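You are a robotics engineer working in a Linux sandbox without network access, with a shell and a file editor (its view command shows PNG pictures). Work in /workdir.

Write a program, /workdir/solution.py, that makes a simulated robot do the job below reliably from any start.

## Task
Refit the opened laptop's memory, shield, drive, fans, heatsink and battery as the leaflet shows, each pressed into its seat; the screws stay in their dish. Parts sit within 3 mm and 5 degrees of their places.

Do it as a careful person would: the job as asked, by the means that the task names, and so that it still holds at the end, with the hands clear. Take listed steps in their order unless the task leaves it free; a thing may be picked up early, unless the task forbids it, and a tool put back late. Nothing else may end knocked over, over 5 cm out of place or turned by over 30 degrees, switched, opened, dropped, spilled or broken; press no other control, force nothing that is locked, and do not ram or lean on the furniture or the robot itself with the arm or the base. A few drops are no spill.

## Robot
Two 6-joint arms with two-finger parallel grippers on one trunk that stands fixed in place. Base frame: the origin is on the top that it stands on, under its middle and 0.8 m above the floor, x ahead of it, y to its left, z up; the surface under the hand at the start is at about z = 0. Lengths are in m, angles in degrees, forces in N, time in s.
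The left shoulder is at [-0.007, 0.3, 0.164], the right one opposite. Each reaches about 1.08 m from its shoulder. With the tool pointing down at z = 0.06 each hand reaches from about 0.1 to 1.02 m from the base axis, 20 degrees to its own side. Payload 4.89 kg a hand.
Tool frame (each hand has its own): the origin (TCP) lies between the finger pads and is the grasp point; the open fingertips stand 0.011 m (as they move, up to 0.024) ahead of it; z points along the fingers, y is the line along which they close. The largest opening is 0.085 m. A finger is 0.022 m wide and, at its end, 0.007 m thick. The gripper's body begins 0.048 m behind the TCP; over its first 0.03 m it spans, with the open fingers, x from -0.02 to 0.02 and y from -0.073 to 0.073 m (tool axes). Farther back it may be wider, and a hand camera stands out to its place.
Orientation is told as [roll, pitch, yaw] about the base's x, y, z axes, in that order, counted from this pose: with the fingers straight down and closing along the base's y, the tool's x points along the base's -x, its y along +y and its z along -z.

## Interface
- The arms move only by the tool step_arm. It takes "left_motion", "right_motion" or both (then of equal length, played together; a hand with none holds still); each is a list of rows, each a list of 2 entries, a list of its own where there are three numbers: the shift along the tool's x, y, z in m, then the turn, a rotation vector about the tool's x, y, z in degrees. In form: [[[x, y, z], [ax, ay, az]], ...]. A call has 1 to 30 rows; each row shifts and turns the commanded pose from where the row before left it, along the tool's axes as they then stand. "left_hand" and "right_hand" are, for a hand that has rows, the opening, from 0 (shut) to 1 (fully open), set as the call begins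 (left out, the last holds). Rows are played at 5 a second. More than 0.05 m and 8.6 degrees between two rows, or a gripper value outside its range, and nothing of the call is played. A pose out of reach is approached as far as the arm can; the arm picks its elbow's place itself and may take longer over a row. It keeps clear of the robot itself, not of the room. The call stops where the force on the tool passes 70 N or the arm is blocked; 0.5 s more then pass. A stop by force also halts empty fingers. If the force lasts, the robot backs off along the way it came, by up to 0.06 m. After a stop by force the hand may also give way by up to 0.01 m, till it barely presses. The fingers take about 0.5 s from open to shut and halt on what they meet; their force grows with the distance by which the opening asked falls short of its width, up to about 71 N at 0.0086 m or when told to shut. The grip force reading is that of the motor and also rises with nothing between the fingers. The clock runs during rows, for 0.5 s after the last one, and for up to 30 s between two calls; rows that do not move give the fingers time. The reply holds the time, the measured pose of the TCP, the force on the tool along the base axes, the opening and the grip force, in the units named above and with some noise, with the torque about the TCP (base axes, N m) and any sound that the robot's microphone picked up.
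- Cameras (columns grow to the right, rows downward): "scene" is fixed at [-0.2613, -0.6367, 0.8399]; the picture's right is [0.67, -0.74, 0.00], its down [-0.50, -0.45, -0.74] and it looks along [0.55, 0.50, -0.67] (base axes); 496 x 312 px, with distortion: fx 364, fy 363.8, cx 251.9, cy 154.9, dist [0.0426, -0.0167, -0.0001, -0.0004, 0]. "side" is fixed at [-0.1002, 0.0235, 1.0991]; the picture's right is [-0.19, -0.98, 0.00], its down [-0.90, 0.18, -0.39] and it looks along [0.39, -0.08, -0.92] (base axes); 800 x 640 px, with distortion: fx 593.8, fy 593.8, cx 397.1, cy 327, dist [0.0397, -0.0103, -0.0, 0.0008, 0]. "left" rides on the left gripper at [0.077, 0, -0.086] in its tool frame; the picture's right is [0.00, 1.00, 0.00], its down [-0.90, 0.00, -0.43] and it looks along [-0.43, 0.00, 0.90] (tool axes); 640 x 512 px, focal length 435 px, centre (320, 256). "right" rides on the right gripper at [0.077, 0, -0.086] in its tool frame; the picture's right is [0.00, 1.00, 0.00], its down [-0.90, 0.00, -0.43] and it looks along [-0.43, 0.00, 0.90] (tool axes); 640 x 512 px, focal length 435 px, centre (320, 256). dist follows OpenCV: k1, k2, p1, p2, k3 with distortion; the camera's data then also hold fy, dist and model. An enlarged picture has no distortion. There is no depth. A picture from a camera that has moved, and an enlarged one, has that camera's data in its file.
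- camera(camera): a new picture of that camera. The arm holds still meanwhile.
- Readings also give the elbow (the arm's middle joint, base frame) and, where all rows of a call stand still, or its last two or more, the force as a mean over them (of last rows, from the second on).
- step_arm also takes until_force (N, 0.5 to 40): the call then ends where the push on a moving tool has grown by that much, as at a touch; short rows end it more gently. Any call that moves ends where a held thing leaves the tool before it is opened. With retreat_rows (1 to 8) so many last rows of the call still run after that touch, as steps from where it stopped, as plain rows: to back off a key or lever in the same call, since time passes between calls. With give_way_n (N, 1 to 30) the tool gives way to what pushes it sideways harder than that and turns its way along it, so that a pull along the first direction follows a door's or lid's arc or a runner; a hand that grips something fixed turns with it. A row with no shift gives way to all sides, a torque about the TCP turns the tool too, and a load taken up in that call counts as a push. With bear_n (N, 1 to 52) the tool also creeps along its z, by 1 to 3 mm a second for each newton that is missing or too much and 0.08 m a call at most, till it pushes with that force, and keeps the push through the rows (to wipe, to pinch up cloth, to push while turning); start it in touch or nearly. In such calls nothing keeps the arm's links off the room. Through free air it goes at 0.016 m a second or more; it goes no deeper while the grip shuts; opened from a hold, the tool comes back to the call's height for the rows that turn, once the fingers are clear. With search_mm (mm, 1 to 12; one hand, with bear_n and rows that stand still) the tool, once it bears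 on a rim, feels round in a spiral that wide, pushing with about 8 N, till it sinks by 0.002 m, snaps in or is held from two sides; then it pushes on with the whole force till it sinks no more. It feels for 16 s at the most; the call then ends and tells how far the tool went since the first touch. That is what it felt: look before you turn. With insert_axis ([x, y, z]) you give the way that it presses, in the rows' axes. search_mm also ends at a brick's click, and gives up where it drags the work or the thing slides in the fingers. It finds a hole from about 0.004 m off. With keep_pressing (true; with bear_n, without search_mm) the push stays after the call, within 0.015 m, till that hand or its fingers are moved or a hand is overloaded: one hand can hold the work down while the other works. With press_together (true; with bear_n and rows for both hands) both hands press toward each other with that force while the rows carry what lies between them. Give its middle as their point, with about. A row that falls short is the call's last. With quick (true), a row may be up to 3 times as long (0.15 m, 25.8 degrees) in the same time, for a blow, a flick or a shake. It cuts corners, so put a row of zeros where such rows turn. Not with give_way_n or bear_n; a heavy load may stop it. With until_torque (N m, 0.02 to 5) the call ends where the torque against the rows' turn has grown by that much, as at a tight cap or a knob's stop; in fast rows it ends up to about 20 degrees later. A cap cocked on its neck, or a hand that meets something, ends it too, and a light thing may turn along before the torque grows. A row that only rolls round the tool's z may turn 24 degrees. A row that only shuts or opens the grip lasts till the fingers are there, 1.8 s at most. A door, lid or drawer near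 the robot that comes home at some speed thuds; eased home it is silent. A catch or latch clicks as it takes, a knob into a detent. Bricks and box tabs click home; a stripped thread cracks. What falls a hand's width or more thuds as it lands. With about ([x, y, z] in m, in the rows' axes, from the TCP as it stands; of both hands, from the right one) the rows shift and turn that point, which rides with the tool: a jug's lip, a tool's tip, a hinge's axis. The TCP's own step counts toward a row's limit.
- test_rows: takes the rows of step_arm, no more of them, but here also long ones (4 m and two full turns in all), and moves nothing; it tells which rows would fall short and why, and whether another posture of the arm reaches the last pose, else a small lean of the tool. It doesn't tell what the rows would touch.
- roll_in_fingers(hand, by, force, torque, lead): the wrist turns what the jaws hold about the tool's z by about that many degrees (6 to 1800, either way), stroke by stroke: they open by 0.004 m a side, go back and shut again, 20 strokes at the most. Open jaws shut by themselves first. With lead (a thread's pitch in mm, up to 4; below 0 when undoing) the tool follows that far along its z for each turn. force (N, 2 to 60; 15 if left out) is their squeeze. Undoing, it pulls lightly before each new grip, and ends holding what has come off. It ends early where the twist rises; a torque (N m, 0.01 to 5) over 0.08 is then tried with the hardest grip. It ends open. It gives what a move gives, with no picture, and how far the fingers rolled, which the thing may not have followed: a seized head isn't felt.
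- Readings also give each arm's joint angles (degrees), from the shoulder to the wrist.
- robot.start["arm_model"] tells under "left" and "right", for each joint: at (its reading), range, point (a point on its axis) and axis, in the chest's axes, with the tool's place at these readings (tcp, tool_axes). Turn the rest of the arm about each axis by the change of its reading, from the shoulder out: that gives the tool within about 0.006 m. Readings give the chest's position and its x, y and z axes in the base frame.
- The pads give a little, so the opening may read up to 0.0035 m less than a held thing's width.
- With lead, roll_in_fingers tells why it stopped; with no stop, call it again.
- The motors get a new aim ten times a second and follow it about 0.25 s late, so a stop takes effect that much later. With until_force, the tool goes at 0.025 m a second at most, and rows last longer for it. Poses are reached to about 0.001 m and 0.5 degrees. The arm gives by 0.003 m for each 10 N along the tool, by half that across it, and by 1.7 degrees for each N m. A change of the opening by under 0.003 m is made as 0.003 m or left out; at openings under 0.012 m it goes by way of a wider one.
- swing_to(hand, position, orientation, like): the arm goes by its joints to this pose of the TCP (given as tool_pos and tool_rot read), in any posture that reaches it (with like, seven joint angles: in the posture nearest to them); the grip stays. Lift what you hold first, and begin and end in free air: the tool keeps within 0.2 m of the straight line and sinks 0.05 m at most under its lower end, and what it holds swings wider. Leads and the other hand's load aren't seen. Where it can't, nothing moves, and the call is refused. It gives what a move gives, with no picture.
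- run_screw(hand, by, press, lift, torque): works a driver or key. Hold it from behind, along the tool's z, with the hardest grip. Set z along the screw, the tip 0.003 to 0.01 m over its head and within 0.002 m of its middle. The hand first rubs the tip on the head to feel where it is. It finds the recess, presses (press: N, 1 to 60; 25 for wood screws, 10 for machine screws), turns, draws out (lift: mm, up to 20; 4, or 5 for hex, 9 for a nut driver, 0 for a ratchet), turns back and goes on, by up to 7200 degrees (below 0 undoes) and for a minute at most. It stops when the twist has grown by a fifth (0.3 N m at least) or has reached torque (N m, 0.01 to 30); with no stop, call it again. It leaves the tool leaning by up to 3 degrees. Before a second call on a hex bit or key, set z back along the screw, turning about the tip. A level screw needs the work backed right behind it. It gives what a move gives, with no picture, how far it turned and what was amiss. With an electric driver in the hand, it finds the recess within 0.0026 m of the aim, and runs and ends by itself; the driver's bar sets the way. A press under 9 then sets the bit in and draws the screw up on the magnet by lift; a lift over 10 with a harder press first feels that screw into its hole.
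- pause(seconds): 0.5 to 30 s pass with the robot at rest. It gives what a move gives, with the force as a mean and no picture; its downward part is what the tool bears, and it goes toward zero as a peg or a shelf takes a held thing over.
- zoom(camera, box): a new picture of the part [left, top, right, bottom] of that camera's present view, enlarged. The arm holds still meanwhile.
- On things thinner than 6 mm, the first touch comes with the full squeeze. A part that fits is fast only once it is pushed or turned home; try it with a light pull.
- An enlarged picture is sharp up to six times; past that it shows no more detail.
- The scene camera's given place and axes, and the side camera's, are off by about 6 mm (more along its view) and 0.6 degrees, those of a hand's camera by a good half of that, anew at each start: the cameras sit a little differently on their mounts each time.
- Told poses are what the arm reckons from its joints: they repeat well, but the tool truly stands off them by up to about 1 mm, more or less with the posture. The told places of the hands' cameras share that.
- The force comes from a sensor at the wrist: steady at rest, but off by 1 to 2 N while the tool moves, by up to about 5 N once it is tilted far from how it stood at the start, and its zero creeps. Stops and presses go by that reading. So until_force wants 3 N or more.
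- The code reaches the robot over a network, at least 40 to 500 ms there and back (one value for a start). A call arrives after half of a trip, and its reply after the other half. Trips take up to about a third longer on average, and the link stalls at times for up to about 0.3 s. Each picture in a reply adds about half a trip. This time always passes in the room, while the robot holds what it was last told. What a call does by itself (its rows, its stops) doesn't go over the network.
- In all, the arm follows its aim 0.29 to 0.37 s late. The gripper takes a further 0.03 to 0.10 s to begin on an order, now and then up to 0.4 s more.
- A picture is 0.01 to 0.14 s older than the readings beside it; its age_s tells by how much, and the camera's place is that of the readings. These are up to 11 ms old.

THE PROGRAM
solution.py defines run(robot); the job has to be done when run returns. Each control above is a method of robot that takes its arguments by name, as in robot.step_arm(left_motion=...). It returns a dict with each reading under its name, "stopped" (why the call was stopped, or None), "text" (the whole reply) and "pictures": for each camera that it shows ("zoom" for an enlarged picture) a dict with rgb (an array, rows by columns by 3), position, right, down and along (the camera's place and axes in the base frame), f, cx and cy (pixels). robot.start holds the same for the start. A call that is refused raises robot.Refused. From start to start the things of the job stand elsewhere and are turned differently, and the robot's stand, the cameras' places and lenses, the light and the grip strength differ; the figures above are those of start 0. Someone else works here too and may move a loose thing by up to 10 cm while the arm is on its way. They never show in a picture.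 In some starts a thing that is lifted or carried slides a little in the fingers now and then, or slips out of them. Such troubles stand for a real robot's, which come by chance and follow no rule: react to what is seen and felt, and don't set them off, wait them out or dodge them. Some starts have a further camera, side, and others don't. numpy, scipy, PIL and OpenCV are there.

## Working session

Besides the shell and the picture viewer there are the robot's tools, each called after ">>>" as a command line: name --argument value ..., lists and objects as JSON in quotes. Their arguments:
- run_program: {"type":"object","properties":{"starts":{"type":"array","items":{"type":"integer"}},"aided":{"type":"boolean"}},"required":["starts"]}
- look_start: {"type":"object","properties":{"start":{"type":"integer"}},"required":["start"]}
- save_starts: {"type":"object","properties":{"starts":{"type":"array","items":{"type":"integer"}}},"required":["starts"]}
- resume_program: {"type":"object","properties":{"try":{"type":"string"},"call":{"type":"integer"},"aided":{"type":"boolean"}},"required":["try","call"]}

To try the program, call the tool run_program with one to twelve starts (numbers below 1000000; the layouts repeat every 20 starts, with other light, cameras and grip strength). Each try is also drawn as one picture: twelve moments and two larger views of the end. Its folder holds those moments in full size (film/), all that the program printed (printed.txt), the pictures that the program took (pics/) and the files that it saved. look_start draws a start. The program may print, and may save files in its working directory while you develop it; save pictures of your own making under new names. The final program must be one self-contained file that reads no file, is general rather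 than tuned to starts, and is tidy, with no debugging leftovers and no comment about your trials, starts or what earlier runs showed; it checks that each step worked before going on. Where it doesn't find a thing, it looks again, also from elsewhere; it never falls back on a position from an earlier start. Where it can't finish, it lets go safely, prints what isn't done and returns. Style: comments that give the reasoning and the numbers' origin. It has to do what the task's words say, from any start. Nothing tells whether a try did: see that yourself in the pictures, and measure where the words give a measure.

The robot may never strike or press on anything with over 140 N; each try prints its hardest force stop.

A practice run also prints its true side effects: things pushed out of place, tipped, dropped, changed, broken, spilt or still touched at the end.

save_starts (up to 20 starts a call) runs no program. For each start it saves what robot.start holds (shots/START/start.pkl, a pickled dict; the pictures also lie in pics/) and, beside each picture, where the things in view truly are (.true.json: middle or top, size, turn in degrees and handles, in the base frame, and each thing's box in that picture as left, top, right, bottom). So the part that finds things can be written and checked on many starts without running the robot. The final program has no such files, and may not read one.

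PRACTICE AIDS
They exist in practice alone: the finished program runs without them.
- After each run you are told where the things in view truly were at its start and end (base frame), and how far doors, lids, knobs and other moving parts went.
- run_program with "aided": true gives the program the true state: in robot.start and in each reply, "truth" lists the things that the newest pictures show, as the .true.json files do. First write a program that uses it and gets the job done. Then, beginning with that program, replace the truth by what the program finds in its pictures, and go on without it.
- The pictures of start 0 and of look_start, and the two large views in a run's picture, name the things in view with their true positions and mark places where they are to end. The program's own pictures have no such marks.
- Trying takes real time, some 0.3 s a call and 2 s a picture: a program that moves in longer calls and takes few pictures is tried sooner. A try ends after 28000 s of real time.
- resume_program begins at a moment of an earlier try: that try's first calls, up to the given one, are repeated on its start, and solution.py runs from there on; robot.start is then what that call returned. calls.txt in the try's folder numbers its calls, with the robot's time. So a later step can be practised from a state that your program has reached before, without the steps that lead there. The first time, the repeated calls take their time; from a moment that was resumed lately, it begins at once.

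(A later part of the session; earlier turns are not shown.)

```bash
cd /workdir && ls runs/111_start62 && ls runs/111_start62/pics | wc -l && head -30 runs/111_start62/calls.txt | cut -c1-220 && cat src/z_dev.py && cat hx.txt && cat res.py && cat exp.py
```

```text
calls.txt
film
film.png
pics
printed.txt
solution.py
454
1 1.2 s step_arm
2 3.2 s step_arm
3 6.3 s step_arm
4 7.5 s step_arm
5 13.7 s step_arm
6 16.2 s step_arm
7 23.0 s step_arm
8 26.3 s step_arm
9 26.5 s camera
10 31.7 s step_arm
11 31.8 s camera
12 35.9 s step_arm
13 36.1 s camera
14 39.9 s step_arm
15 40.1 s camera
16 44.0 s step_arm
17 44.2 s camera
18 50.6 s step_arm
19 50.7 s camera
20 55.4 s step_arm
21 55.5 s camera
22 58.5 s step_arm
23 58.6 s camera
24 61.6 s step_arm
25 63.0 s step_arm
26 63.2 s camera
27 65.5 s step_arm
28 66.8 s step_arm
29 68.0 s step_arm
30 71.0 s step_arm


# ======================================================================== development only
import pickle, time as _time, traceback
np.set_printoptions(precision=2, suppress=True, linewidth=170)
DEV = dict(n=0, link=None, shots={}, states={}, cpu=0)
NAMES = {id(v): k for k, v in list(globals().items()) if isinstance(v, Drawing)}
def ps(T): return 'None' if T is None else '(%.2f %.2f %.2f | %.2f %.2f %.2f)' % (*T[:3, 3] * 1000, *turn_of(T))
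import builtins
def log(*a):
    with open('log.txt', 'a') as f: builtins.print('%3d %6.1f' % (DEV['n'], DEV['link'].now['time_s'] if DEV['link'] else 0), *a, file=f)
def print(*a): log('!!!!', *a); DEV.setdefault('said', []).append(str(a[0])[:60])
def _wrap(owner, name, after):
    old = getattr(owner, name) if not isinstance(owner, dict) else owner[name]
    def new(*a, **k):
        r = old(*a, **k); after(r, *a, **k); return r
    if isinstance(owner, dict): owner[name] = new
    else: setattr(owner, name, new)
def _call(r, link, name, **k):
    if DEV.get('job'): DEV['states'][DEV['n']] = snapshot(DEV['job'])
    DEV['n'] += 1; DEV['link'] = link; DEV['truth'] = r.get('truth') or DEV.get('truth')
    notes = [l[:200] for l in r['text'].split('\n') if l.startswith(('heard', 'stopped'))]
    if name == 'step_arm':
        h = 'left' if 'left_motion' in k else 'right'
        if notes or 'bear_n' in k or 'until_force' in k or (h + '_hand' in k and not np.any(k[h + '_motion'])):
            T = leaning(r[h + '_tool_pos'], *r[h + '_tool_rot'][::-1])
            log('   ', h, {x: round(v, 3) for x, v in k.items() if isinstance(v, (int, float))}, 'tip', carry(T, -UP * tip_ahead(r[h + '_grip_width'])) * 1000, r[h + '_tool_rot'],
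                'F', r[h + '_contact_force'], 'w', r[h + '_grip_width'], r[h + '_grasp_force'], [n[:22] + n[30:62] if n.startswith('stopped in') and 'changed' in n else n for n in notes] or '')
    if name == 'camera':
        DEV['pic'] = r['pictures'][k['camera']]
_wrap(Link, 'call', _call)
_wrap(Job, '__init__', lambda r, job, robot: DEV.update(job=job, link=job.link))
BY = {p.name: p for p in PARTS}
def snapshot(job):
    return pickle.dumps(dict(laptop=job.laptop, places={p.name: T for p, T in job.places.items()}, seated={p.name: T for p, T in job.seated.items()},
        sounds=list(job.link.sounds), hushed=job.hushed, arm=job.arm.name, arms={a.name: (a.mount, a.calibrated) for a in job.arms}))
def restore(robot, state, n):
    robot.start.setdefault('arm_model', {h: dict(point=[[0.06, y, 0.0]]) for h, y in (('left', 0.42), ('right', -0.42))})
    job, s = Job(robot), pickle.loads(state); DEV['n'] = n
    job.laptop = s['laptop']; job.places = {BY[k]: T for k, T in s['places'].items()}; job.seated = {BY[k]: T for k, T in s['seated'].items()}
    job.link.sounds += s.get('sounds', ['snap'] * len(job.seated)); DEV['ns'] = len(job.link.sounds); job.hushed = s.get('hushed', len(job.seated))
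    for a in job.arms:
        a.mount[:], a.calibrated = s['arms'][a.name]
        if a.name == s['arm']: job.arm = a
    return job
def truth(*names):
    for t in DEV['truth'] or []:
        if any(n in t['name'] for n in names) and 'blue' not in t['name']: log('   TRUE', t['name'], t['centre'], t.get('yaw'), t.get('tilt'), t.get('foot_top_z'))
def _look(v, arm):
    v.n = DEV['n']
    DEV['shots'][v.n] = dict(jpg=cv2.imencode('.jpg', DEV['pic']['rgb'], [1, 95])[1], cam={k: x for k, x in DEV['pic'].items() if k != 'rgb'}, arm=arm.name, hand=arm.pose, width=arm.width, mount=arm.mount.copy(), truth=DEV['truth'], fits=[])
_wrap(Arm, 'look', _look)
def _locate(r, drawing, guess, views, radius, turn, covers=(), **k):
    log('  locate', NAMES[id(drawing)], [v.n for v in views], ps(r[0]), '%.2f' % r[1], 'moved', ps(inverse(guess) @ r[0]))
    for v in views: DEV['shots'][v.n]['fits'].append(dict(name=NAMES[id(drawing)], pose=r[0], share=r[1], guess=guess, views=[v.n for v in views], covers=[(NAMES[id(d)], T) for d, T in covers], options=k, radius=radius, turn=turn))
_wrap(globals(), 'locate', _locate)
_wrap(Bench, 'spot_laptop', lambda r, job, v: log('  spot laptop', v.n, ps(r)))
_wrap(Bench, 'spot_part', lambda r, job, part, v: log('  spot', part.name, v.n, ps(r)))
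_wrap(Arm, 'push', lambda r, arm, f: DEV.setdefault('pushes', []).append('%d:%.2f%s' % (f, DEV['job'].height() * 1000, '' if DEV.get('ns', 0) == len(arm.link.sounds) else str(arm.link.sounds[DEV.get('ns', 0):]))) or DEV.update(ns=len(arm.link.sounds)))
_wrap(Job, 'touch', lambda r, job, part, spot, *a: DEV.update(pushes=['t:%.2f%s' % (job.height() * 1000, job.link.sounds[DEV.get('ns', 0):] or '')], ns=len(job.link.sounds)))
_wrap(Job, 'bear_down', lambda r, job, part, spot, forces: log('PRESSED', part.name, '%.0f' % (spot[1] * 1000), 'proud %.2f' % (float(DEV['pushes'][0][2:].split('[')[0]) - carry(job.laptop @ part.seat, spot)[2] * 1000), 'loose', job.loose(), job.arm.name, job.arm.read('tool_rot')[1], *DEV['pushes'], job.link.sounds[DEV['ns']:] or ''))
_wrap(Bench, 'calibrate', lambda r, job, g: log('calibrated', r, job.arm.name, ps(job.arm.mount), 'laptop', ps(job.laptop)))
_wrap(Job, 'sight_both', lambda r, job, part, held: log(' offset', part.name, ps(job.offset(part, job.arm.pose @ r[0])), 'held', ps(r[0]), r[1]))
_wrap(Job, 'inspect', lambda r, job, part: (log(' INSPECT', part.name, job.arm.name, ps(r[1])), truth(TRUE[part.name])))
def _state(off, H=[p for p in PARTS if len(p.ends)][0]):
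    (rx, ry, rz), (lx, ly, lz) = (carry(off, H.ends) - H.ends) * 1000
    return '[y%.2f Lx%.1f z%.1f Rx%.1f z%.1f p%.1f]' % (off[1, 3] * 1000, lx, lz, rx, rz, turn_of(off)[1])
_wrap(Job, 'inspect', lambda r, job, part: len(part.ends) and part.miss(r[1]) < 0.03 and log('HSTATE', _state(r[1]), 'loose', job.loose(), ''.join(w[0] for w in job.link.sounds[job.hushed:])))
_wrap(Job, 'refit', lambda r, job, part: log('==== SEATED', part.name, ps(inverse(part.seat) @ job.seated[part])))
TRUE = {'memory': 'memory module', 'drive': 'teal ssd', 'shield': 'shield', 'brown fan': 'brown cool', 'black fan': 'black cool', 'heatsink': 'heatsink', 'battery': 'laptop battery'}
_wrap(Job, 'proud', lambda r, job, part, spot: abs(spot[1]) > 0.1 and log('FELT %.1f' % (r * 1000)))
for _n in ('slide', 'pick', 'place', 'nudge', 'shuffle', 'rub'):
    def _pre(old, n=_n):
        def new(job, part, *a): log('>>', n, part.name, *(['grip', part.grips.index(a[0]), 'at', ps(inverse(job.laptop) @ job.places[part])] if n == 'pick' else [])); return old(job, part, *a)
        return new
    setattr(Job, _n, _pre(getattr(Job, _n)))
_run = run
def run(robot):
    t = _time.time()
    try:
        globals().get('dev_run', _run)(robot)
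    except Exception:
        log(traceback.format_exc(limit=-4)); builtins.print(traceback.format_exc(limit=0)[-150:])
    DEV['states'][DEV['n']] = snapshot(DEV['job'])
    pickle.dump(DEV['shots'], open('shots.pkl', 'wb')); pickle.dump(DEV['states'], open('states.pkl', 'wb'))
    job = DEV['job']
    builtins.print('real %.0f s; %d troubles; ' % (_time.time() - t, len(DEV.get('said', []))) + ''.join(x[0] for x in job.link.sounds), len(job.seated), 'seated')
_follow = Arm.follow
def follow(arm, poses, width=None, **k):
    """simulated slip: the fingers open after DEV['drop'] metres of the carry"""
    if DEV.get('drop') is not None and arm.read('grasp_force') > 3:
        last = arm.pose
        for i, p in enumerate(poses):
            DEV['drop'] -= np.linalg.norm((p - last)[:2, 3]); last = p
            if DEV['drop'] < 0:
                DEV['drop'] = None; _follow(arm, poses[:i + 1], width, **k)
                log('#### DROP at', ps(inverse(DEV['job'].laptop) @ arm.pose))
                try: _follow(arm, poses[i:i + 3], arm.width + 0.006)
                except Trouble: pass
                raise Slip('dropped')
    return _follow(arm, poses, width, **k)
Arm.follow = follow
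def with_drops(robot, counts, seed, span=(0.03, 0.98)):
    rng = np.random.default_rng(seed + int(robot.start['pictures']['left']['rgb'].sum()) % 100000); counts = dict(counts)
    old = Job.approach
    def approach(job, part, held):
        if counts.get(part.name):
            counts[part.name] -= 1
            DEV['drop'] = rng.uniform(*span) * np.linalg.norm((job.laptop @ part.seat - job.arm.pose @ held)[:2, 3])
        try: return old(job, part, held)
        finally: DEV['drop'] = None
    Job.approach = approach
H = BY['heatsink']
def S():
    s = ''.join(w[0] for w in job.link.sounds[DEV.get('h', 0):]); DEV['h'] = len(job.link.sounds); return s
S()
def say(tag): builtins.print(tag, 'tip', carry(inverse(job.laptop), job.arm.tip) * 1000, 'F', job.arm.read('contact_force'), S())
def push(f, way=(0, 0, 0), n=8, **k):
    job.arm.rows([job.arm.row(job.laptop[:3, :3] @ np.multiply(way, MM / 4))] * 4 + [STILL] * (n - 4), **k, **job.arm.bearing(f)); say('%g %s' % (f, way))
def up():
    job.arm.shift(UP * 0.003, 0.0005); say('up'); job.arm.shift(UP * 0.03, 0.005); job.link.call('pause', seconds=2); say('clear')
def see(): builtins.print(_state(job.inspect(H)[1]), 'loose', job.loose(), S())
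K = FANS[1]
def fan(f=K):
    job.places[f] = job.laptop @ job.seated[f]
    builtins.print(f.name, 'now', ps(job.inspect(f)[1]), S())
def twist(f, by, force, spot=(-8, 0, 0), width=0.05):
    job.places[f] = job.laptop @ job.seated[f]
    job.touch(f, np.multiply(spot, MM), width); a = job.arm; push(force, n=5)
    a.rows([a.row((0, 0, 0), UP * np.sign(by))] * abs(by) + [STILL] * 2, **a.bearing(force)); say('twisted'); builtins.print(a.read('torque'), a.read('tool_rot'))
    a.shift(UP * 0.03, 0.005)
def drag(f, spot, by, force):
    job.places[f] = job.laptop @ job.seated[f]
    job.touch(f, np.multiply(spot, MM)); say('touch'); push(force, n=5)
    way = np.cross(UP, spot); way = way / np.linalg.norm(way) * by / 2
    push(force, way, n=5); push(force, way, n=6)
    job.arm.shift(UP * 0.03, 0.005)
# res.py RUN CALL < body : builds solution.py that goes on from that call with the job's state
import sys,pickle,glob,os,textwrap
r,call=sys.argv[1].split('_'),int(sys.argv[2]); d=glob.glob('/workdir/runs/%03d_start%s'%(int(r[0]),r[1] if r[1:] else '*'))[0]
st=pickle.load(open(d+'/states.pkl','rb'))[call]
open('/workdir/extra.py','w').write('\ndef dev_run(robot):\n    job = restore(robot, %r, %d); arm = job.arm\n'%(st,call)+textwrap.indent(sys.stdin.read(),'    '))
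os.system('/workdir/mk.sh dev extra.py'); print(os.path.relpath(d,'/workdir'),call)

def dev_run(robot):
    job = Job(robot)
    job.begin()
    for part in FANS + [BY['heatsink']]: job.refit(part)
```

```bash
cd /workdir && cat src/a_head.py src/c_vision.py && cat src/b_draw1.py | cut -c1-200 | sed -n 1,106p
```

```text
"""Refits an opened laptop's memory, drive, shield, fans, heatsink and battery, in the leaflet's order.

Each thing is known by a drawing of its edges, which is searched for in the hand cameras' pictures and then fitted to
them. A part is taken by its edges, sighted in the hand together with the laptop, set down, and pressed with the
fingertips until it snaps in. After every action it is looked at again, and where it then lies decides the next one;
so a part that was moved, slipped or caught on an edge is dealt with like any other.
"""
import collections
import contextlib
import itertools
import re

import cv2
import numpy as np
from scipy import fft
from scipy.optimize import least_squares
from scipy.spatial.transform import Rotation

MM = 0.001
UP = np.array([0., 0., 1.])


class Trouble(Exception):
    """A step did not work; the message says how."""


class Slip(Trouble):
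    """The robot ended a move because what it held seemed to leave the fingers."""


class Short(Trouble):
    """The arm fell short of a pose that it cannot take."""


class Lost(Trouble):
    """A thing does not show anywhere on the bench."""


# ---------------------------------------------------------------- poses (4 x 4, metres, degrees)

def frame(position=(0, 0, 0), turn=(0, 0, 0)):
    """The pose with this origin, turned by this rotation vector."""
    pose = np.eye(4)
    pose[:3, :3] = Rotation.from_rotvec(turn, degrees=True).as_matrix()
    pose[:3, 3] = position
    return pose


def level(position, yaw=0.):
    return frame(position, UP * yaw)


def leaning(position, yaw, lean, roll=0.):
    """A pose from the angles in which the robot tells its tool's orientation."""
    return frame(position, Rotation.from_euler('xyz', [roll, lean, yaw], degrees=True).as_rotvec(degrees=True))


def raised(pose, height):
    return frame(UP * height) @ pose


def inverse(pose):
    return np.linalg.inv(pose)


def carry(pose, points):
    return np.asarray(points, float) @ pose[:3, :3].T + pose[:3, 3]


def turn_of(pose):
    return Rotation.from_matrix(pose[:3, :3]).as_rotvec(degrees=True)


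def yaw_of(pose):
    return np.degrees(np.arctan2(pose[1, 0], pose[0, 0]))


def tilt_of(pose):
    return np.degrees(np.arccos(min(1., pose[2, 2])))


def flat(pose):
    return level(pose[:3, 3], yaw_of(pose))


def steadied(pose):
    """A measured pose, without a tilt so small that it may be the measurement's own."""
    return pose if tilt_of(pose) > 1.5 else flat(pose)


def wrap(angle):
    return (angle + 180) % 360 - 180


def tip_ahead(width):
    """How far the fingertips stand ahead of the TCP: they swing on 55 mm links (24 mm shut, 11 mm open)."""
    return np.sqrt(0.055 ** 2 - (width / 2 - 0.006) ** 2) - 0.0307


# ---------------------------------------------------------------- seeing

class View:
    """A picture from a hand camera, in which drawings can be searched for and measured."""

    def __init__(self, picture, mount, hand, width):
        self.rgb = cv2.GaussianBlur(picture['rgb'].astype(np.float32), (0, 0), 0.7)
        self.slopes = [cv2.Sobel(self.rgb, -1, *way, scale=1 / 8) for way in ((1, 0), (0, 1))]
        # Most of a picture is plain, so its lower quartile of slopes is the camera's grain.
        self.faint = max(1.0, 3 * np.percentile(np.hypot(*self.slopes).mean(2), 25))
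        axes = np.stack([picture['right'], picture['down'], picture['along']], 1)
        self.told = frame(picture['position'], Rotation.from_matrix(axes).as_rotvec(degrees=True))
        self.mount = mount  # the camera's true place on the hand; shared, so calibrating mends old views too
        self.searched = set()  # the parts that were sought in it
        self.focal = picture['f']
        self.centre = np.array([picture['cx'], picture['cy']]) - 0.5
        self.clear = np.zeros(self.rgb.shape[:2], np.uint8)
        self.clear[3:-3, 3:-3] = 1
        for side in (-1, 1):
            finger = [(x, side * y, z) for x in (-0.012, 0.012) for y in (width / 2, width / 2 + 0.008)
                      for z in (-tip_ahead(width), 0.02)]
            knuckle = [(x, side * y, 0.025) for x in (-0.015, 0.015) for y in (0.4 * width, width / 2 + 0.045)]
            self.block(self.clear, cv2.convexHull(np.float32(self.pixels(hand, finger + knuckle)))[:, 0])

    @property
    def camera(self):
        return self.told @ self.mount

    def pixels(self, pose, points):
        seen = carry(inverse(self.camera) @ pose, points)
        return self.centre + self.focal * seen[..., :2] / np.maximum(seen[..., 2:], 0.01)

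    @staticmethod
    def block(mask, corners):
        corners = [np.int32(np.round(corners))]
        cv2.fillPoly(mask, corners, 0)
        cv2.polylines(mask, corners, True, 0, 7)

    def mask(self, covers):
        """The pixels that neither the fingers nor the (drawing, pose) pairs in covers hide."""
        mask = self.clear.copy()
        for drawing, pose in covers:
            self.block(mask, self.pixels(pose, drawing.outline))
        return mask

    @staticmethod
    def sample(image, pixels, how=cv2.INTER_LINEAR):
        return cv2.remap(image, np.float32(pixels), None, how)

    def colours(self, pose, x0, x1, y0, y1):
        """Red, green and blue at 49 spots of a patch (mm) on a thing's top."""
        spots = np.stack(np.broadcast_arrays(np.linspace(x0, x1, 7)[None], np.linspace(y0, y1, 7)[:, None], 0), -1)
        return self.sample(self.rgb, self.pixels(pose, spots * MM)).reshape(-1, 3) + 1

    def search(self, drawing, guess, radius, turn, covers=(), count=1):
        """The likeliest poses within radius and turn of the guess, best first.

        The picture is laid flat at the thing's height, and its edge directions are correlated with the
        drawing's. Clutter has no favourite direction and sums to nothing, whatever the light.
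        """
        pixel = (self.camera[2, 3] - guess[2, 3]) / self.focal
        cell = max(pixel, np.clip(radius / 8, drawing.size / 120, max(drawing.size / 40, 0.002)))
        half, span, fine = int(drawing.size / cell) + 2, int(radius / cell) + 1, round(cell / pixel)
        cells = 2 * (half + span) + 1
        axis = ((np.arange(cells * fine) + 0.5) / fine - cells / 2) * cell
        grid = np.stack(np.broadcast_arrays(axis[None], axis[:, None], np.median(drawing.points[:, 2])), -1)
        pixels = self.pixels(level(guess[:3, 3]), grid)
        flat = self.sample(self.rgb, pixels)
        slope = cv2.Sobel(flat, -1, 1, 0, scale=1 / 8) + 1j * cv2.Sobel(flat, -1, 0, 1, scale=1 / 8)
        power = (abs(slope) ** 2).mean(2) + (2 * self.faint) ** 2
        maps = np.dstack([slope.mean(2) / np.sqrt(power), (slope ** 2).mean(2) / power]).view(np.float32)
        maps *= self.sample(self.mask(covers), pixels, cv2.INTER_NEAREST)[..., None]
        maps = cv2.GaussianBlur(cv2.resize(maps, (cells, cells), interpolation=cv2.INTER_AREA), (0, 0), 0.6)
        size = [fft.next_fast_len(cells)] * 2
        spectra = fft.fft2(maps.view(np.complex64).transpose(2, 0, 1), size)

        steps = int(np.radians(turn) * drawing.size / (1.5 * cell)) + 1
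        yaws = np.linspace(-turn, turn, 2 * steps + 1)
        best, best_yaw = np.zeros((2, 2 * span + 1, 2 * span + 1))
        for yaw in yaws:
            axes = (level((0, 0, 0), yaw) @ guess)[:3, :3]
            spots = np.round(drawing.points @ axes[:2].T / cell).astype(int) + half
            outward = drawing.normals @ (axes[0] + 1j * axes[1])
            wanted = np.c_[-drawing.tones * outward, (drawing.tones == 0) * outward ** 2]
            pattern = np.zeros((2, 2 * half + 1, 2 * half + 1), np.complex64)
            np.add.at(pattern, (slice(None), spots[:, 1], spots[:, 0]), wanted.T)
            score = fft.ifft2((spectra * fft.fft2(pattern, size).conj()).sum(0)).real[:2 * span + 1, :2 * span + 1]
            best_yaw[score > best] = yaw
            best = np.maximum(best, score)

        poses = []
        while len(poses) < count and best.max() > 0:
            row, column = np.unravel_index(best.argmax(), best.shape)
            pose = level((0, 0, 0), best_yaw[row, column]) @ guess
            pose[:3, 3] = guess[:3, 3] + cell * np.array([column - span, row - span, 0])
            # A wide search is coarse, too coarse to start a fit from.
            poses += self.search(drawing, pose, 2 * cell, 2 * (yaws[1] - yaws[0]), covers) if span > 16 else [pose]
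            cv2.circle(best, (int(column), int(row)), 8, 0, -1)
        return poses

    def anywhere(self, drawing, height, count):
        """The likeliest poses in the whole picture, for a thing at about this height."""
        eye, way = self.camera[:3, 3], self.camera[:3, :3] @ [0, -0.2, 1]
        return self.search(drawing, level(eye + way * (height - eye[2]) / way[2]), 0.75 * eye[2], 180, count=count)

    def match(self, drawing, pose, reach, mask):
        """Looks across each drawn edge, reach pixels either way, for the edge in the picture.

        Gives the drawn points in sight, where each is seen, the way across it, and which were found.
        """
        points = drawing.points.copy()
        eye = (inverse(pose) @ self.camera)[:3, 3]
        # Where a side wall faces the camera, the outline that shows is its lower edge.
        points[:, 2] -= drawing.walls * (((eye - points) * drawing.normals).sum(1) > 0)
        pixels = self.pixels(pose, points)
        sight = self.sample(mask, pixels[None], cv2.INTER_NEAREST)[0] > 0
        points, pixels, tones = points[sight], pixels[sight], drawing.tones[sight, None]
        if not sight.any():
            return points, pixels, pixels, sight[sight]
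        along = self.pixels(pose, points + MM * np.cross(UP, drawing.normals[sight])) - pixels
        along /= np.linalg.norm(along, axis=1, keepdims=True)
        across = along[:, ::-1] * [-1, 1]
        offsets = np.arange(-reach - 1., reach + 2)
        rungs = pixels[:, None] + offsets[:, None] * across[:, None]
        slopes = np.stack([sum(self.sample(image, rungs + k * along[:, None], cv2.INTER_CUBIC) for k in (-2, 0, 2))
                           for image in self.slopes], -1) / 3
        rise, crosswise = (np.einsum('nkcd,nd->nkc', slopes, way) for way in (across, along))
        strength = np.where(tones, -tones * rise.mean(2), np.sqrt((rise ** 2).mean(2)))
        before, here, after = strength[:, :-2], strength[:, 1:-1], strength[:, 2:]
        peaks = (here > before) & (here >= after) & (here > self.faint + 2 * abs(crosswise[:, 1:-1]).mean(2))
        merit = peaks * np.sqrt(abs(here)) * np.exp(-(offsets[1:-1] / (reach + 1)) ** 2)
        pick = np.arange(len(points)), merit.argmax(1)
        bend = np.minimum(before - 2 * here + after, -1e-6)[pick]
        shift = offsets[1:-1][pick[1]] + np.clip(0.5 * (before - after)[pick] / bend, -0.5, 0.5)
        return points, pixels + shift[:, None] * across, across, merit[pick] > 0


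def fit(drawing, guess, views, covers=(), play=(0.002, 1.), whole=0.2):
    """Refines a pose by least squares over the edges; gives it with the share of them that fit.

    play is how far height (m) and tilt (degrees) are expected to differ from the guess. A few edges fit
    anywhere, so the share is counted out of at least the part whole of the drawing, in sight or not.
    """
    spread = [0.02, 0.02, play[0], play[1], play[1], 20.]
    masks = [view.mask(covers) for view in views]

    def posed(x):
        return guess @ frame(*np.split(x * spread, 2))

    def misses(x):
        pose = posed(x)
        return np.concatenate([((view.pixels(pose, points) - seen) * across).sum(1)[found]
                               for view, (points, seen, across, found) in zip(views, matches)])

    def costs(x):
        # Stray edges count less and less; neighbouring points err together, so ten count as one.
        miss = misses(x) / (0.3 * reach)
        return np.r_[miss / (1 + miss ** 2) ** 0.4 / np.sqrt(10), x]

    x = np.zeros(6)
    for reach in (6, 4, 3, 2, 2):
        matches = [view.match(drawing, posed(x), reach, mask) for view, mask in zip(views, masks)]
        x = least_squares(costs, x, method='lm', max_nfev=50).x
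    in_sight = sum(len(match[0]) for match in matches)
    return posed(x), (abs(misses(x)) < 1).sum() / max(in_sight, whole * len(drawing.points) * len(views))


def locate(drawing, guess, views, radius, turn, covers=(), **options):
    """The best fit near the guess, and its share: from the guess itself and from what a search turns up."""
    starts = [guess] + views[-1].search(drawing, guess, radius, turn, covers, count=2)
    found = [fit(drawing, start, views, covers, **options) for start in starts]
    # Long straight edges fit all along their length, so the guess is left only for something clearly better.
    return max(found, key=lambda item: item[1] + 0.02 * (item is found[0]))


# All in mm, measured from pictures of the things themselves. The laptop's origin is on the bench under its
# middle, x from the hinges to the battery bay, y to the left. A part's origin is on its top face, and its axes
# are the laptop's once it is seated.
LAPTOP = Drawing([
    # memory bed and its pad, processors, a strip between them, the drive's socket
    box(-96.3, -53.3, -7.8, 67.5, 9.9, BRIGHT), box(-76.8, -60.9, -0.1, 59.8, 10, DARK),
    box(-41.9, -17.7, 14.1, 51.2, 9.7), box(-69.4, -42.2, -59.8, -32.7, 9.6),
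    box(-72.1, -39.7, -12.8, -11.5, 10.6, BRIGHT), box(-123, -99.8, 35.7, 40.6, 13.7, DARK, 4),
    # screw bosses and screws
    *(ring(x, y, 2.3, 12, BRIGHT) for x, y in (
        (-13.2, 58.7), (-10.2, 21.8), (-45.6, -5.5), (-27.7, -50.7), (-56.5, -79.4), (-76.4, -31),
        (-70.4, 130), (13.7, -140.6), (-8.4, -76.9), (-110.9, -44.4))),
    ring(13.8, 11.8, 4.3, 10.5, BRIGHT), ring(13.4, -63.9, 4.1, 10.6, BRIGHT), ring(-70.6, 109.5, 3.6, 10.4, BRIGHT),
    # chips and plugs
    box(-5.1, 2.4, 70.7, 78, 10.2, DARK), box(-3.4, 3.7, -34.4, -27.2, 10.2, DARK),
    box(-5.7, 0.7, -12.4, -6.5, 10.3, DARK), box(-19.7, -13.8, -70.7, -65.5, 10.2, DARK),
    box(-114.3, -107.1, 54.7, 62.1, 10.2, DARK), box(8.8, 15.1, 50.5, 68.5, 11.8, DARK, 2),
    box(1.1, 6.6, -71.8, -64.4, 11.7, DARK, 2),
    # ribbon cables
    line([(21, 17.1), (58, 16.5)], 8.8, BRIGHT), line([(58, 27.6), (21, 27.8)], 8.9, BRIGHT),
    line([(40.5, 88), (40.7, 155)], 8.3, BRIGHT), line([(34.4, 155), (34.1, 88)], 8.3, BRIGHT),
    line([(54.9, -159.5), (55, -87.4), (41, -88)], 8.7, BRIGHT), line([(30, -20.6), (61, -20.6)], 8.7, BRIGHT),
    # labels and brackets
    box(46.5, 58.6, -13.3, -1, 8.8, BRIGHT), box(82.4, 93.7, -162, -151.8, 8.5, BRIGHT),
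    box(77.7, 87.5, 11.3, 21.6, 8.7, BRIGHT), box(51.2, 61.4, -85.6, -64.7, 8, BRIGHT),
    box(-120.4, -108.6, -81.9, -65.5, 11.3, BRIGHT), box(-101.6, -98.3, 71.7, 97, 11.7, BRIGHT),
    box(16.5, 29.1, -163.8, -137.3, 9.6, BRIGHT), line([(32.6, 132), (32.1, 159.7), (19.6, 159.5)], 9.1, BRIGHT),
    box(63.3, 84.9, 160.6, 165.6, 11.4, BRIGHT), box(-111.7, -103.2, -100.2, -91.3, 12.5, BRIGHT),
    # the right hinge with its screws, and the corner beside it
    line([(-95.6, -121.2), (-112.8, -120.7), (-112.4, -155.2), (-101.9, -155), (-101.1, -136)], 11.1),
    ring(-107.1, -137.3, 1.9, 11.9, BRIGHT), ring(-104, -131.2, 1.5, 11.6, DARK), ring(-109.5, -144.1, 1.5, 11.6, DARK),
    box(-109.9, -105, -169.2, -164, 10.1, DARK), box(-100.2, -94.7, -139.1, -135.3, 11.2, BRIGHT),
    line([(-83, -175), (-83.1, -165.3), (-96, -165.3), (-96.1, -175)], 13.6),
    # where the green board meets the dark film and the fan bays
    line([(14.2, 98.6), (6.6, 91.3), (-0.5, 86.3), (-8.8, 82.9), (-5.6, 62.7), (3.2, 46), (4.1, -1), (-13.7, -1.8),
          (-14, -12.1), (-21, -11.3), (-26.1, -50.1), (-25.3, -77.4), (-13.4, -78.4), (-3.2, -81.4), (5, -86.6),
          (11.4, -93.7)], 9.9, BRIGHT),
    line([(-90.2, -155.8), (-91.6, -115.2), (-93.7, -38.1), (-98.1, -37.1), (-97.8, 33.2)], 9.9, BRIGHT),
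], outline=[(-127, -181), (127, -181), (127, 181), (-127, 181)])

MEMORY = Drawing([  # board, label, chip, contacts
    line([(-15, -33.8), (15, -33.8), (15, 33.8), (-15, 33.8)], 0, EITHER, 0.8), box(-3.6, 7.6, -14, 27, 0.9, BRIGHT),
    box(-3.9, 8.2, -29.7, -18, 0.8, DARK), box(-15, -12, -32.6, 32.6, 0, BRIGHT)])

DRIVE = Drawing([  # board, sticker, contacts, gilt notch
    box(-10.9, 10.9, -40, 40, 0, EITHER, 0.8), box(3.1, 8.5, -37.2, -31.9, 0, BRIGHT),
    line([(-9.5, 37.6), (10, 37.6)], 0, BRIGHT), line([(4, -40), (2.9, -37), (0, -35.8), (-2.9, -37), (-4, -40)], 0, BRIGHT)])

SHIELD = Drawing([  # can, printed mark
    box(-20.9, 20.9, -37, 37, 0, EITHER, 4), box(-20.8, 20.8, -36.9, 36.9, 0),
    line([(2, -8.7), (8, -9.7), (7.9, -5.4), (2.8, -4.2), (2, -8.7)], 0, DARK)])

BROWN_FAN = Drawing(fan([
    (32.9, 32.9), (-49.5, 31.2), (-50.2, 2.6), (-48.4, -9.2), (-43.7, -18.9), (-37.3, -26.7), (-28, -33),
    (-18.2, -36.2), (-7, -37.4), (4.3, -36.2), (14.8, -32.3), (23.7, -26.2), (29.7, -18.7), (33.2, -10.3),
    (34.1, -2.3), (32.7, 6.3), (29.6, 12.4)]))

BLACK_FAN = Drawing(fan([
    (31, -17.6), (33.9, -12.4), (35.1, -4.4), (34.7, 4.2), (32.5, 13.5), (26.8, 24.4), (19.8, 30.8), (7.7, 35.6),
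    (-4.5, 37.8), (-16.5, 36.8), (-28, 33.3), (-37.7, 26.7), (-45.1, 17.8), (-49.8, 7.8), (-51.2, -1.2),
    (-50.1, -10.9), (-50.4, -32), (32, -34.1)]))

HEATSINK = Drawing([
    # pipes and fins
    line([(-33.7, 164.1), (-40.6, 158.8), (-45.8, 151.4), (-48.5, 142), (-48.8, 109.8), (-46.4, 101.5), (-41.7, 94.1),
          (-9.4, 67.6)], -0.6, DARK, 1.5),
    line([(1, 72), (-35.1, 101.4), (-39, 109.7), (-38.8, 139.2)], -0.6, DARK, 1.5),
    line([(-52.7, -70), (-52, -140.2), (-47.7, -151.8), (-40.6, -160.3), (-32.6, -165.2)], -0.7, DARK, 1.5),
    line([(-32.7, -145.6), (-35.3, -139.3), (-36.4, -74.4), (-34.8, -69.9)], -0.4, DARK, 1.5),
    line([(-30.8, 151.6), (49, 153)], -0.3, DARK, 5), line([(56.3, 152.6), (56.5, 170.6)], 0.2, DARK),
    line([(55.2, -168), (55.2, -155)], 0.3, DARK),
    # the pipes' flat tops, which still show inside the dark laptop
    line([(8.5, 69.2), (10.2, -14.9), (8.8, -21.3), (4.6, -26.9), (-42.8, -55.2), (-48.7, -61.6), (-51.6, -70),
          (-51, -136.9), (-49, -146.8), (-41.7, -157.9), (-29.8, -165.6)], -0.6, BRIGHT),
    line([(-46.1, -85.5), (-46.3, -70.5), (-43.7, -63.5), (-38.9, -58.9), (7.7, -31), (13.2, -24.5), (15.8, -16.4),
          (14.3, 69.2)], -0.4, BRIGHT),
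    line([(-12.5, -49), (-35.3, -62), (-40.7, -67.4), (-42.6, -74.7), (-42.3, -85.5)], -0.5, BRIGHT),
    line([(-28.6, -150.4), (-34.2, -144.7), (-36.5, -137.1), (-37.5, -73.3), (-34.8, -67.5), (-9.9, -53.1)],
         -0.4, BRIGHT),
    line([(50.4, -162.9), (-23.1, -161.4)], -0.9, BRIGHT), line([(50.4, -154.3), (-23.1, -152.9)], -0.8, BRIGHT),
    line([(50.8, 171.7), (-22, 167.2)], 0.3, BRIGHT),
    # plates and spring arms
    line([(-7.3, 64.7), (-10.4, 55.5), (-8.7, 2)], -2.3, DARK, 0.5),
    line([(-4.2, -10.5), (-35, -11.7), (-35.2, -25.4)], -2.6, DARK, 0.5),
    line([(-42.6, -35.2), (-56.6, -35.5), (-55.9, -67.5)], -2.2, DARK, 0.5),
    line([(-14.9, -76.8), (-3.6, -61.9), (8.2, -53.8)], -1.6, DARK, 0.5),
    line([(12.9, -54), (13.3, -61.7), (29, -61.6), (29.6, -12.9), (21.8, -12.8)], -2.3, DARK, 0.5),
    line([(21.9, 0), (40.8, 0.6), (40.8, 47.4), (19.9, 46.5)], -2.3, DARK, 0.5),
    line([(19.7, 64.2), (19.2, 73.9), (2.8, 72.5)], -2.3, DARK, 0.5),
    # label, black pads, copper ring
    box(-48.6, -38.3, -137.6, -86.3, 0.7, BRIGHT), box(-6.5, -1.5, -17.5, -10.7, -1.9, DARK),
    box(-42.8, -37.5, 139.1, 145, 0, DARK), ring(27.6, 23.4, 3.5, -1, BRIGHT),
], outline=[(57, 176), (-34, 176), (-49, 145), (-49, 103), (-10, 66), (-11, -10), (-35, -11), (-57, -35), (-53, -145),
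            (-33, -178), (57, -178), (57, -146), (-35, -143), (-35, -72), (-19, -82), (12, -58), (30, -62), (30, 0),
            (41, 0), (41, 47), (20, 74), (1, 73), (-38, 106), (-38, 148), (57, 151)])

BATTERY = Drawing([  # body, label, plug
    box(-31, 31, -142, 142, 0, DARK, 6), box(-15.3, 15.1, -130.3, -93.5, 0, BRIGHT),
    box(-57.3, -52.9, 54.8, 70.8, -2.7, BRIGHT),
    # In the hand its ends are out of sight: the lead's white wire and the marks between the cells stand in for them.
    line([(-52, 61.5), (-42, 60.9), (-32, 58.7)], -1.8, BRIGHT), line([(-32, 60.9), (-42, 63.1), (-52, 63.7)], -1.8, BRIGHT),
    *(line([(x, y + side * 0.55), (x - side * 6, y + side * 0.55)], 0, DARK)
      for y in (-71, 71) for side in (-1, 1) for x in (side * 3 - 27.5, side * 3 + 27.5)),
], outline=[(31, 142), (-31, 142), (-31, 71), (-58, 71), (-58, 53), (-31, 53), (-31, -142), (31, -142)])
```

```bash
cd /workdir && ls runs/111_start62/pics | head -8; cat runs/111_start62/pics/$(ls runs/111_start62/pics | grep json | sed -n 8p); echo; cat t_fans.py; cat sv.py; nproc; for s in 62 63 64; do ls runs/111_start$s/pics/*.png | wc -l; done; tail -5 runs/111_start62/calls.txt
```

```text
000_left.json
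000_left.png
000_right.json
000_right.png
000_scene.json
000_scene.png
000_side.json
000_side.png
{"position": [0.2751, 0.3024, 0.2565], "right": [0.0031, 1.0, 0.002], "down": [0.9717, -0.0035, 0.2365], "along": [0.2365, 0.0012, -0.9717], "f": 435.1, "cx": 320.0, "cy": 256.0, "age_s": 0.025}
# t_fans.py RUN_START... : the fans' offsets in each heatsink inspection
import sys,re,glob
from sv import *
import multiprocessing as mp, types
FANS=[types.SimpleNamespace(drawing=BROWN_FAN,seat=level((-.0162,.1192,.014),0.9)),types.SimpleNamespace(drawing=BLACK_FAN,seat=level((-.0176,-.1155,.014),0.1))]
def one(run):
    S=load(run); r=run.split('_'); L=open('/workdir/runs/%03d_start%s/log.txt'%(int(r[0]),r[1])).read().split('\n'); out=['== '+run]; tag=[]
    for l in L:
        m=re.match(r'\s*(\d+)\s+[\d.]+ +(.*)',l)
        if not m: continue
        n,t=int(m[1]),m[2]
        if t.startswith('PRESSED'): tag.append(t.split()[1][:2]+(t.split()[2] if 'heat' in t else ''))
        if t.startswith('>>'): tag.append(t.split()[1])
        if t.startswith('CYCLE'): out[-1]+=' <= '+' '.join(t.split('[')[0].split()[1:4])[:22]
        if t.startswith('HSTATE'):
            f=[f for f in S[n]['fits'] if f['name']=='LAPTOP']
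            if not f: continue
            f=f[-1]; views=[view_of(S[k]) for k in f['views']]; res=[]
            for p in FANS:
                T,sh=locate(p.drawing,f['pose']@p.seat,views,0.002,3,play=(0.0005,0.5)); o=inverse(f['pose']@p.seat)@T
                res.append('(%4.1f %4.1f %4.1f)'%(o[0,3]*1000,o[1,3]*1000,yaw_of(o)))
            out.append('%4d %s %s %s'%(n,' '.join(res),t[7:].split('loose')[0]+t.split('loose')[1][:2],' '.join(tag[-5:]))); tag=[]
    return '\n'.join(out)
if __name__=='__main__':
    with mp.Pool(2) as p: print('\n'.join(p.map(one,sys.argv[1:])))
# show views of a run with their fits:  sv.py run n1 n2 ... [-c crop] [-k scale]
import sys,pickle,glob,cv2,numpy as np
import dv
from dv import *
def load(run):
    r=str(run).split('_'); d=glob.glob('/workdir/runs/%03d_start%s'%(int(r[0]),r[1] if r[1:] else '*'))[0]; return pickle.load(open(d+'/shots.pkl','rb'))
def view_of(s,mount=None):
    p=dict(s['cam']); p['rgb']=cv2.imdecode(s['jpg'],1)
    return View(p,s['mount'] if mount is None else mount,s['hand'],s['width'])
if __name__=='__main__':
    a=sys.argv[1:]; raw='-r' in a; crop='-c' in a; k=2
    if '-k' in a: k=float(a[a.index('-k')+1]); del a[a.index('-k'):a.index('-k')+2]
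    a=[x for x in a if x[0]!='-']; S=load(a[0]); ims=[]
    for n in map(int,a[1:]):
        s=S[n]; v=view_of(s); im=cv2.resize(np.uint8(255*(cv2.imdecode(s['jpg'],1)/255)**0.75),None,fx=k,fy=k,interpolation=cv2.INTER_CUBIC)[...,::-1].copy()
        if not raw:
            for f in s['fits']:
                im=overlay(v,getattr(dv,f['name']),f['pose'],k,[(getattr(dv,d),T) for d,T in f['covers']],im)
        ims.append(im)
    mont(ims,'v/a.png',min(len(ims),2 if len(ims)<5 else 3),None,a[1:])
2
227
175
230
1110 2332.0 s step_arm
1111 2333.2 s step_arm
1112 2334.5 s step_arm
1113 2336.9 s step_arm
1114 2339.1 s step_arm
```

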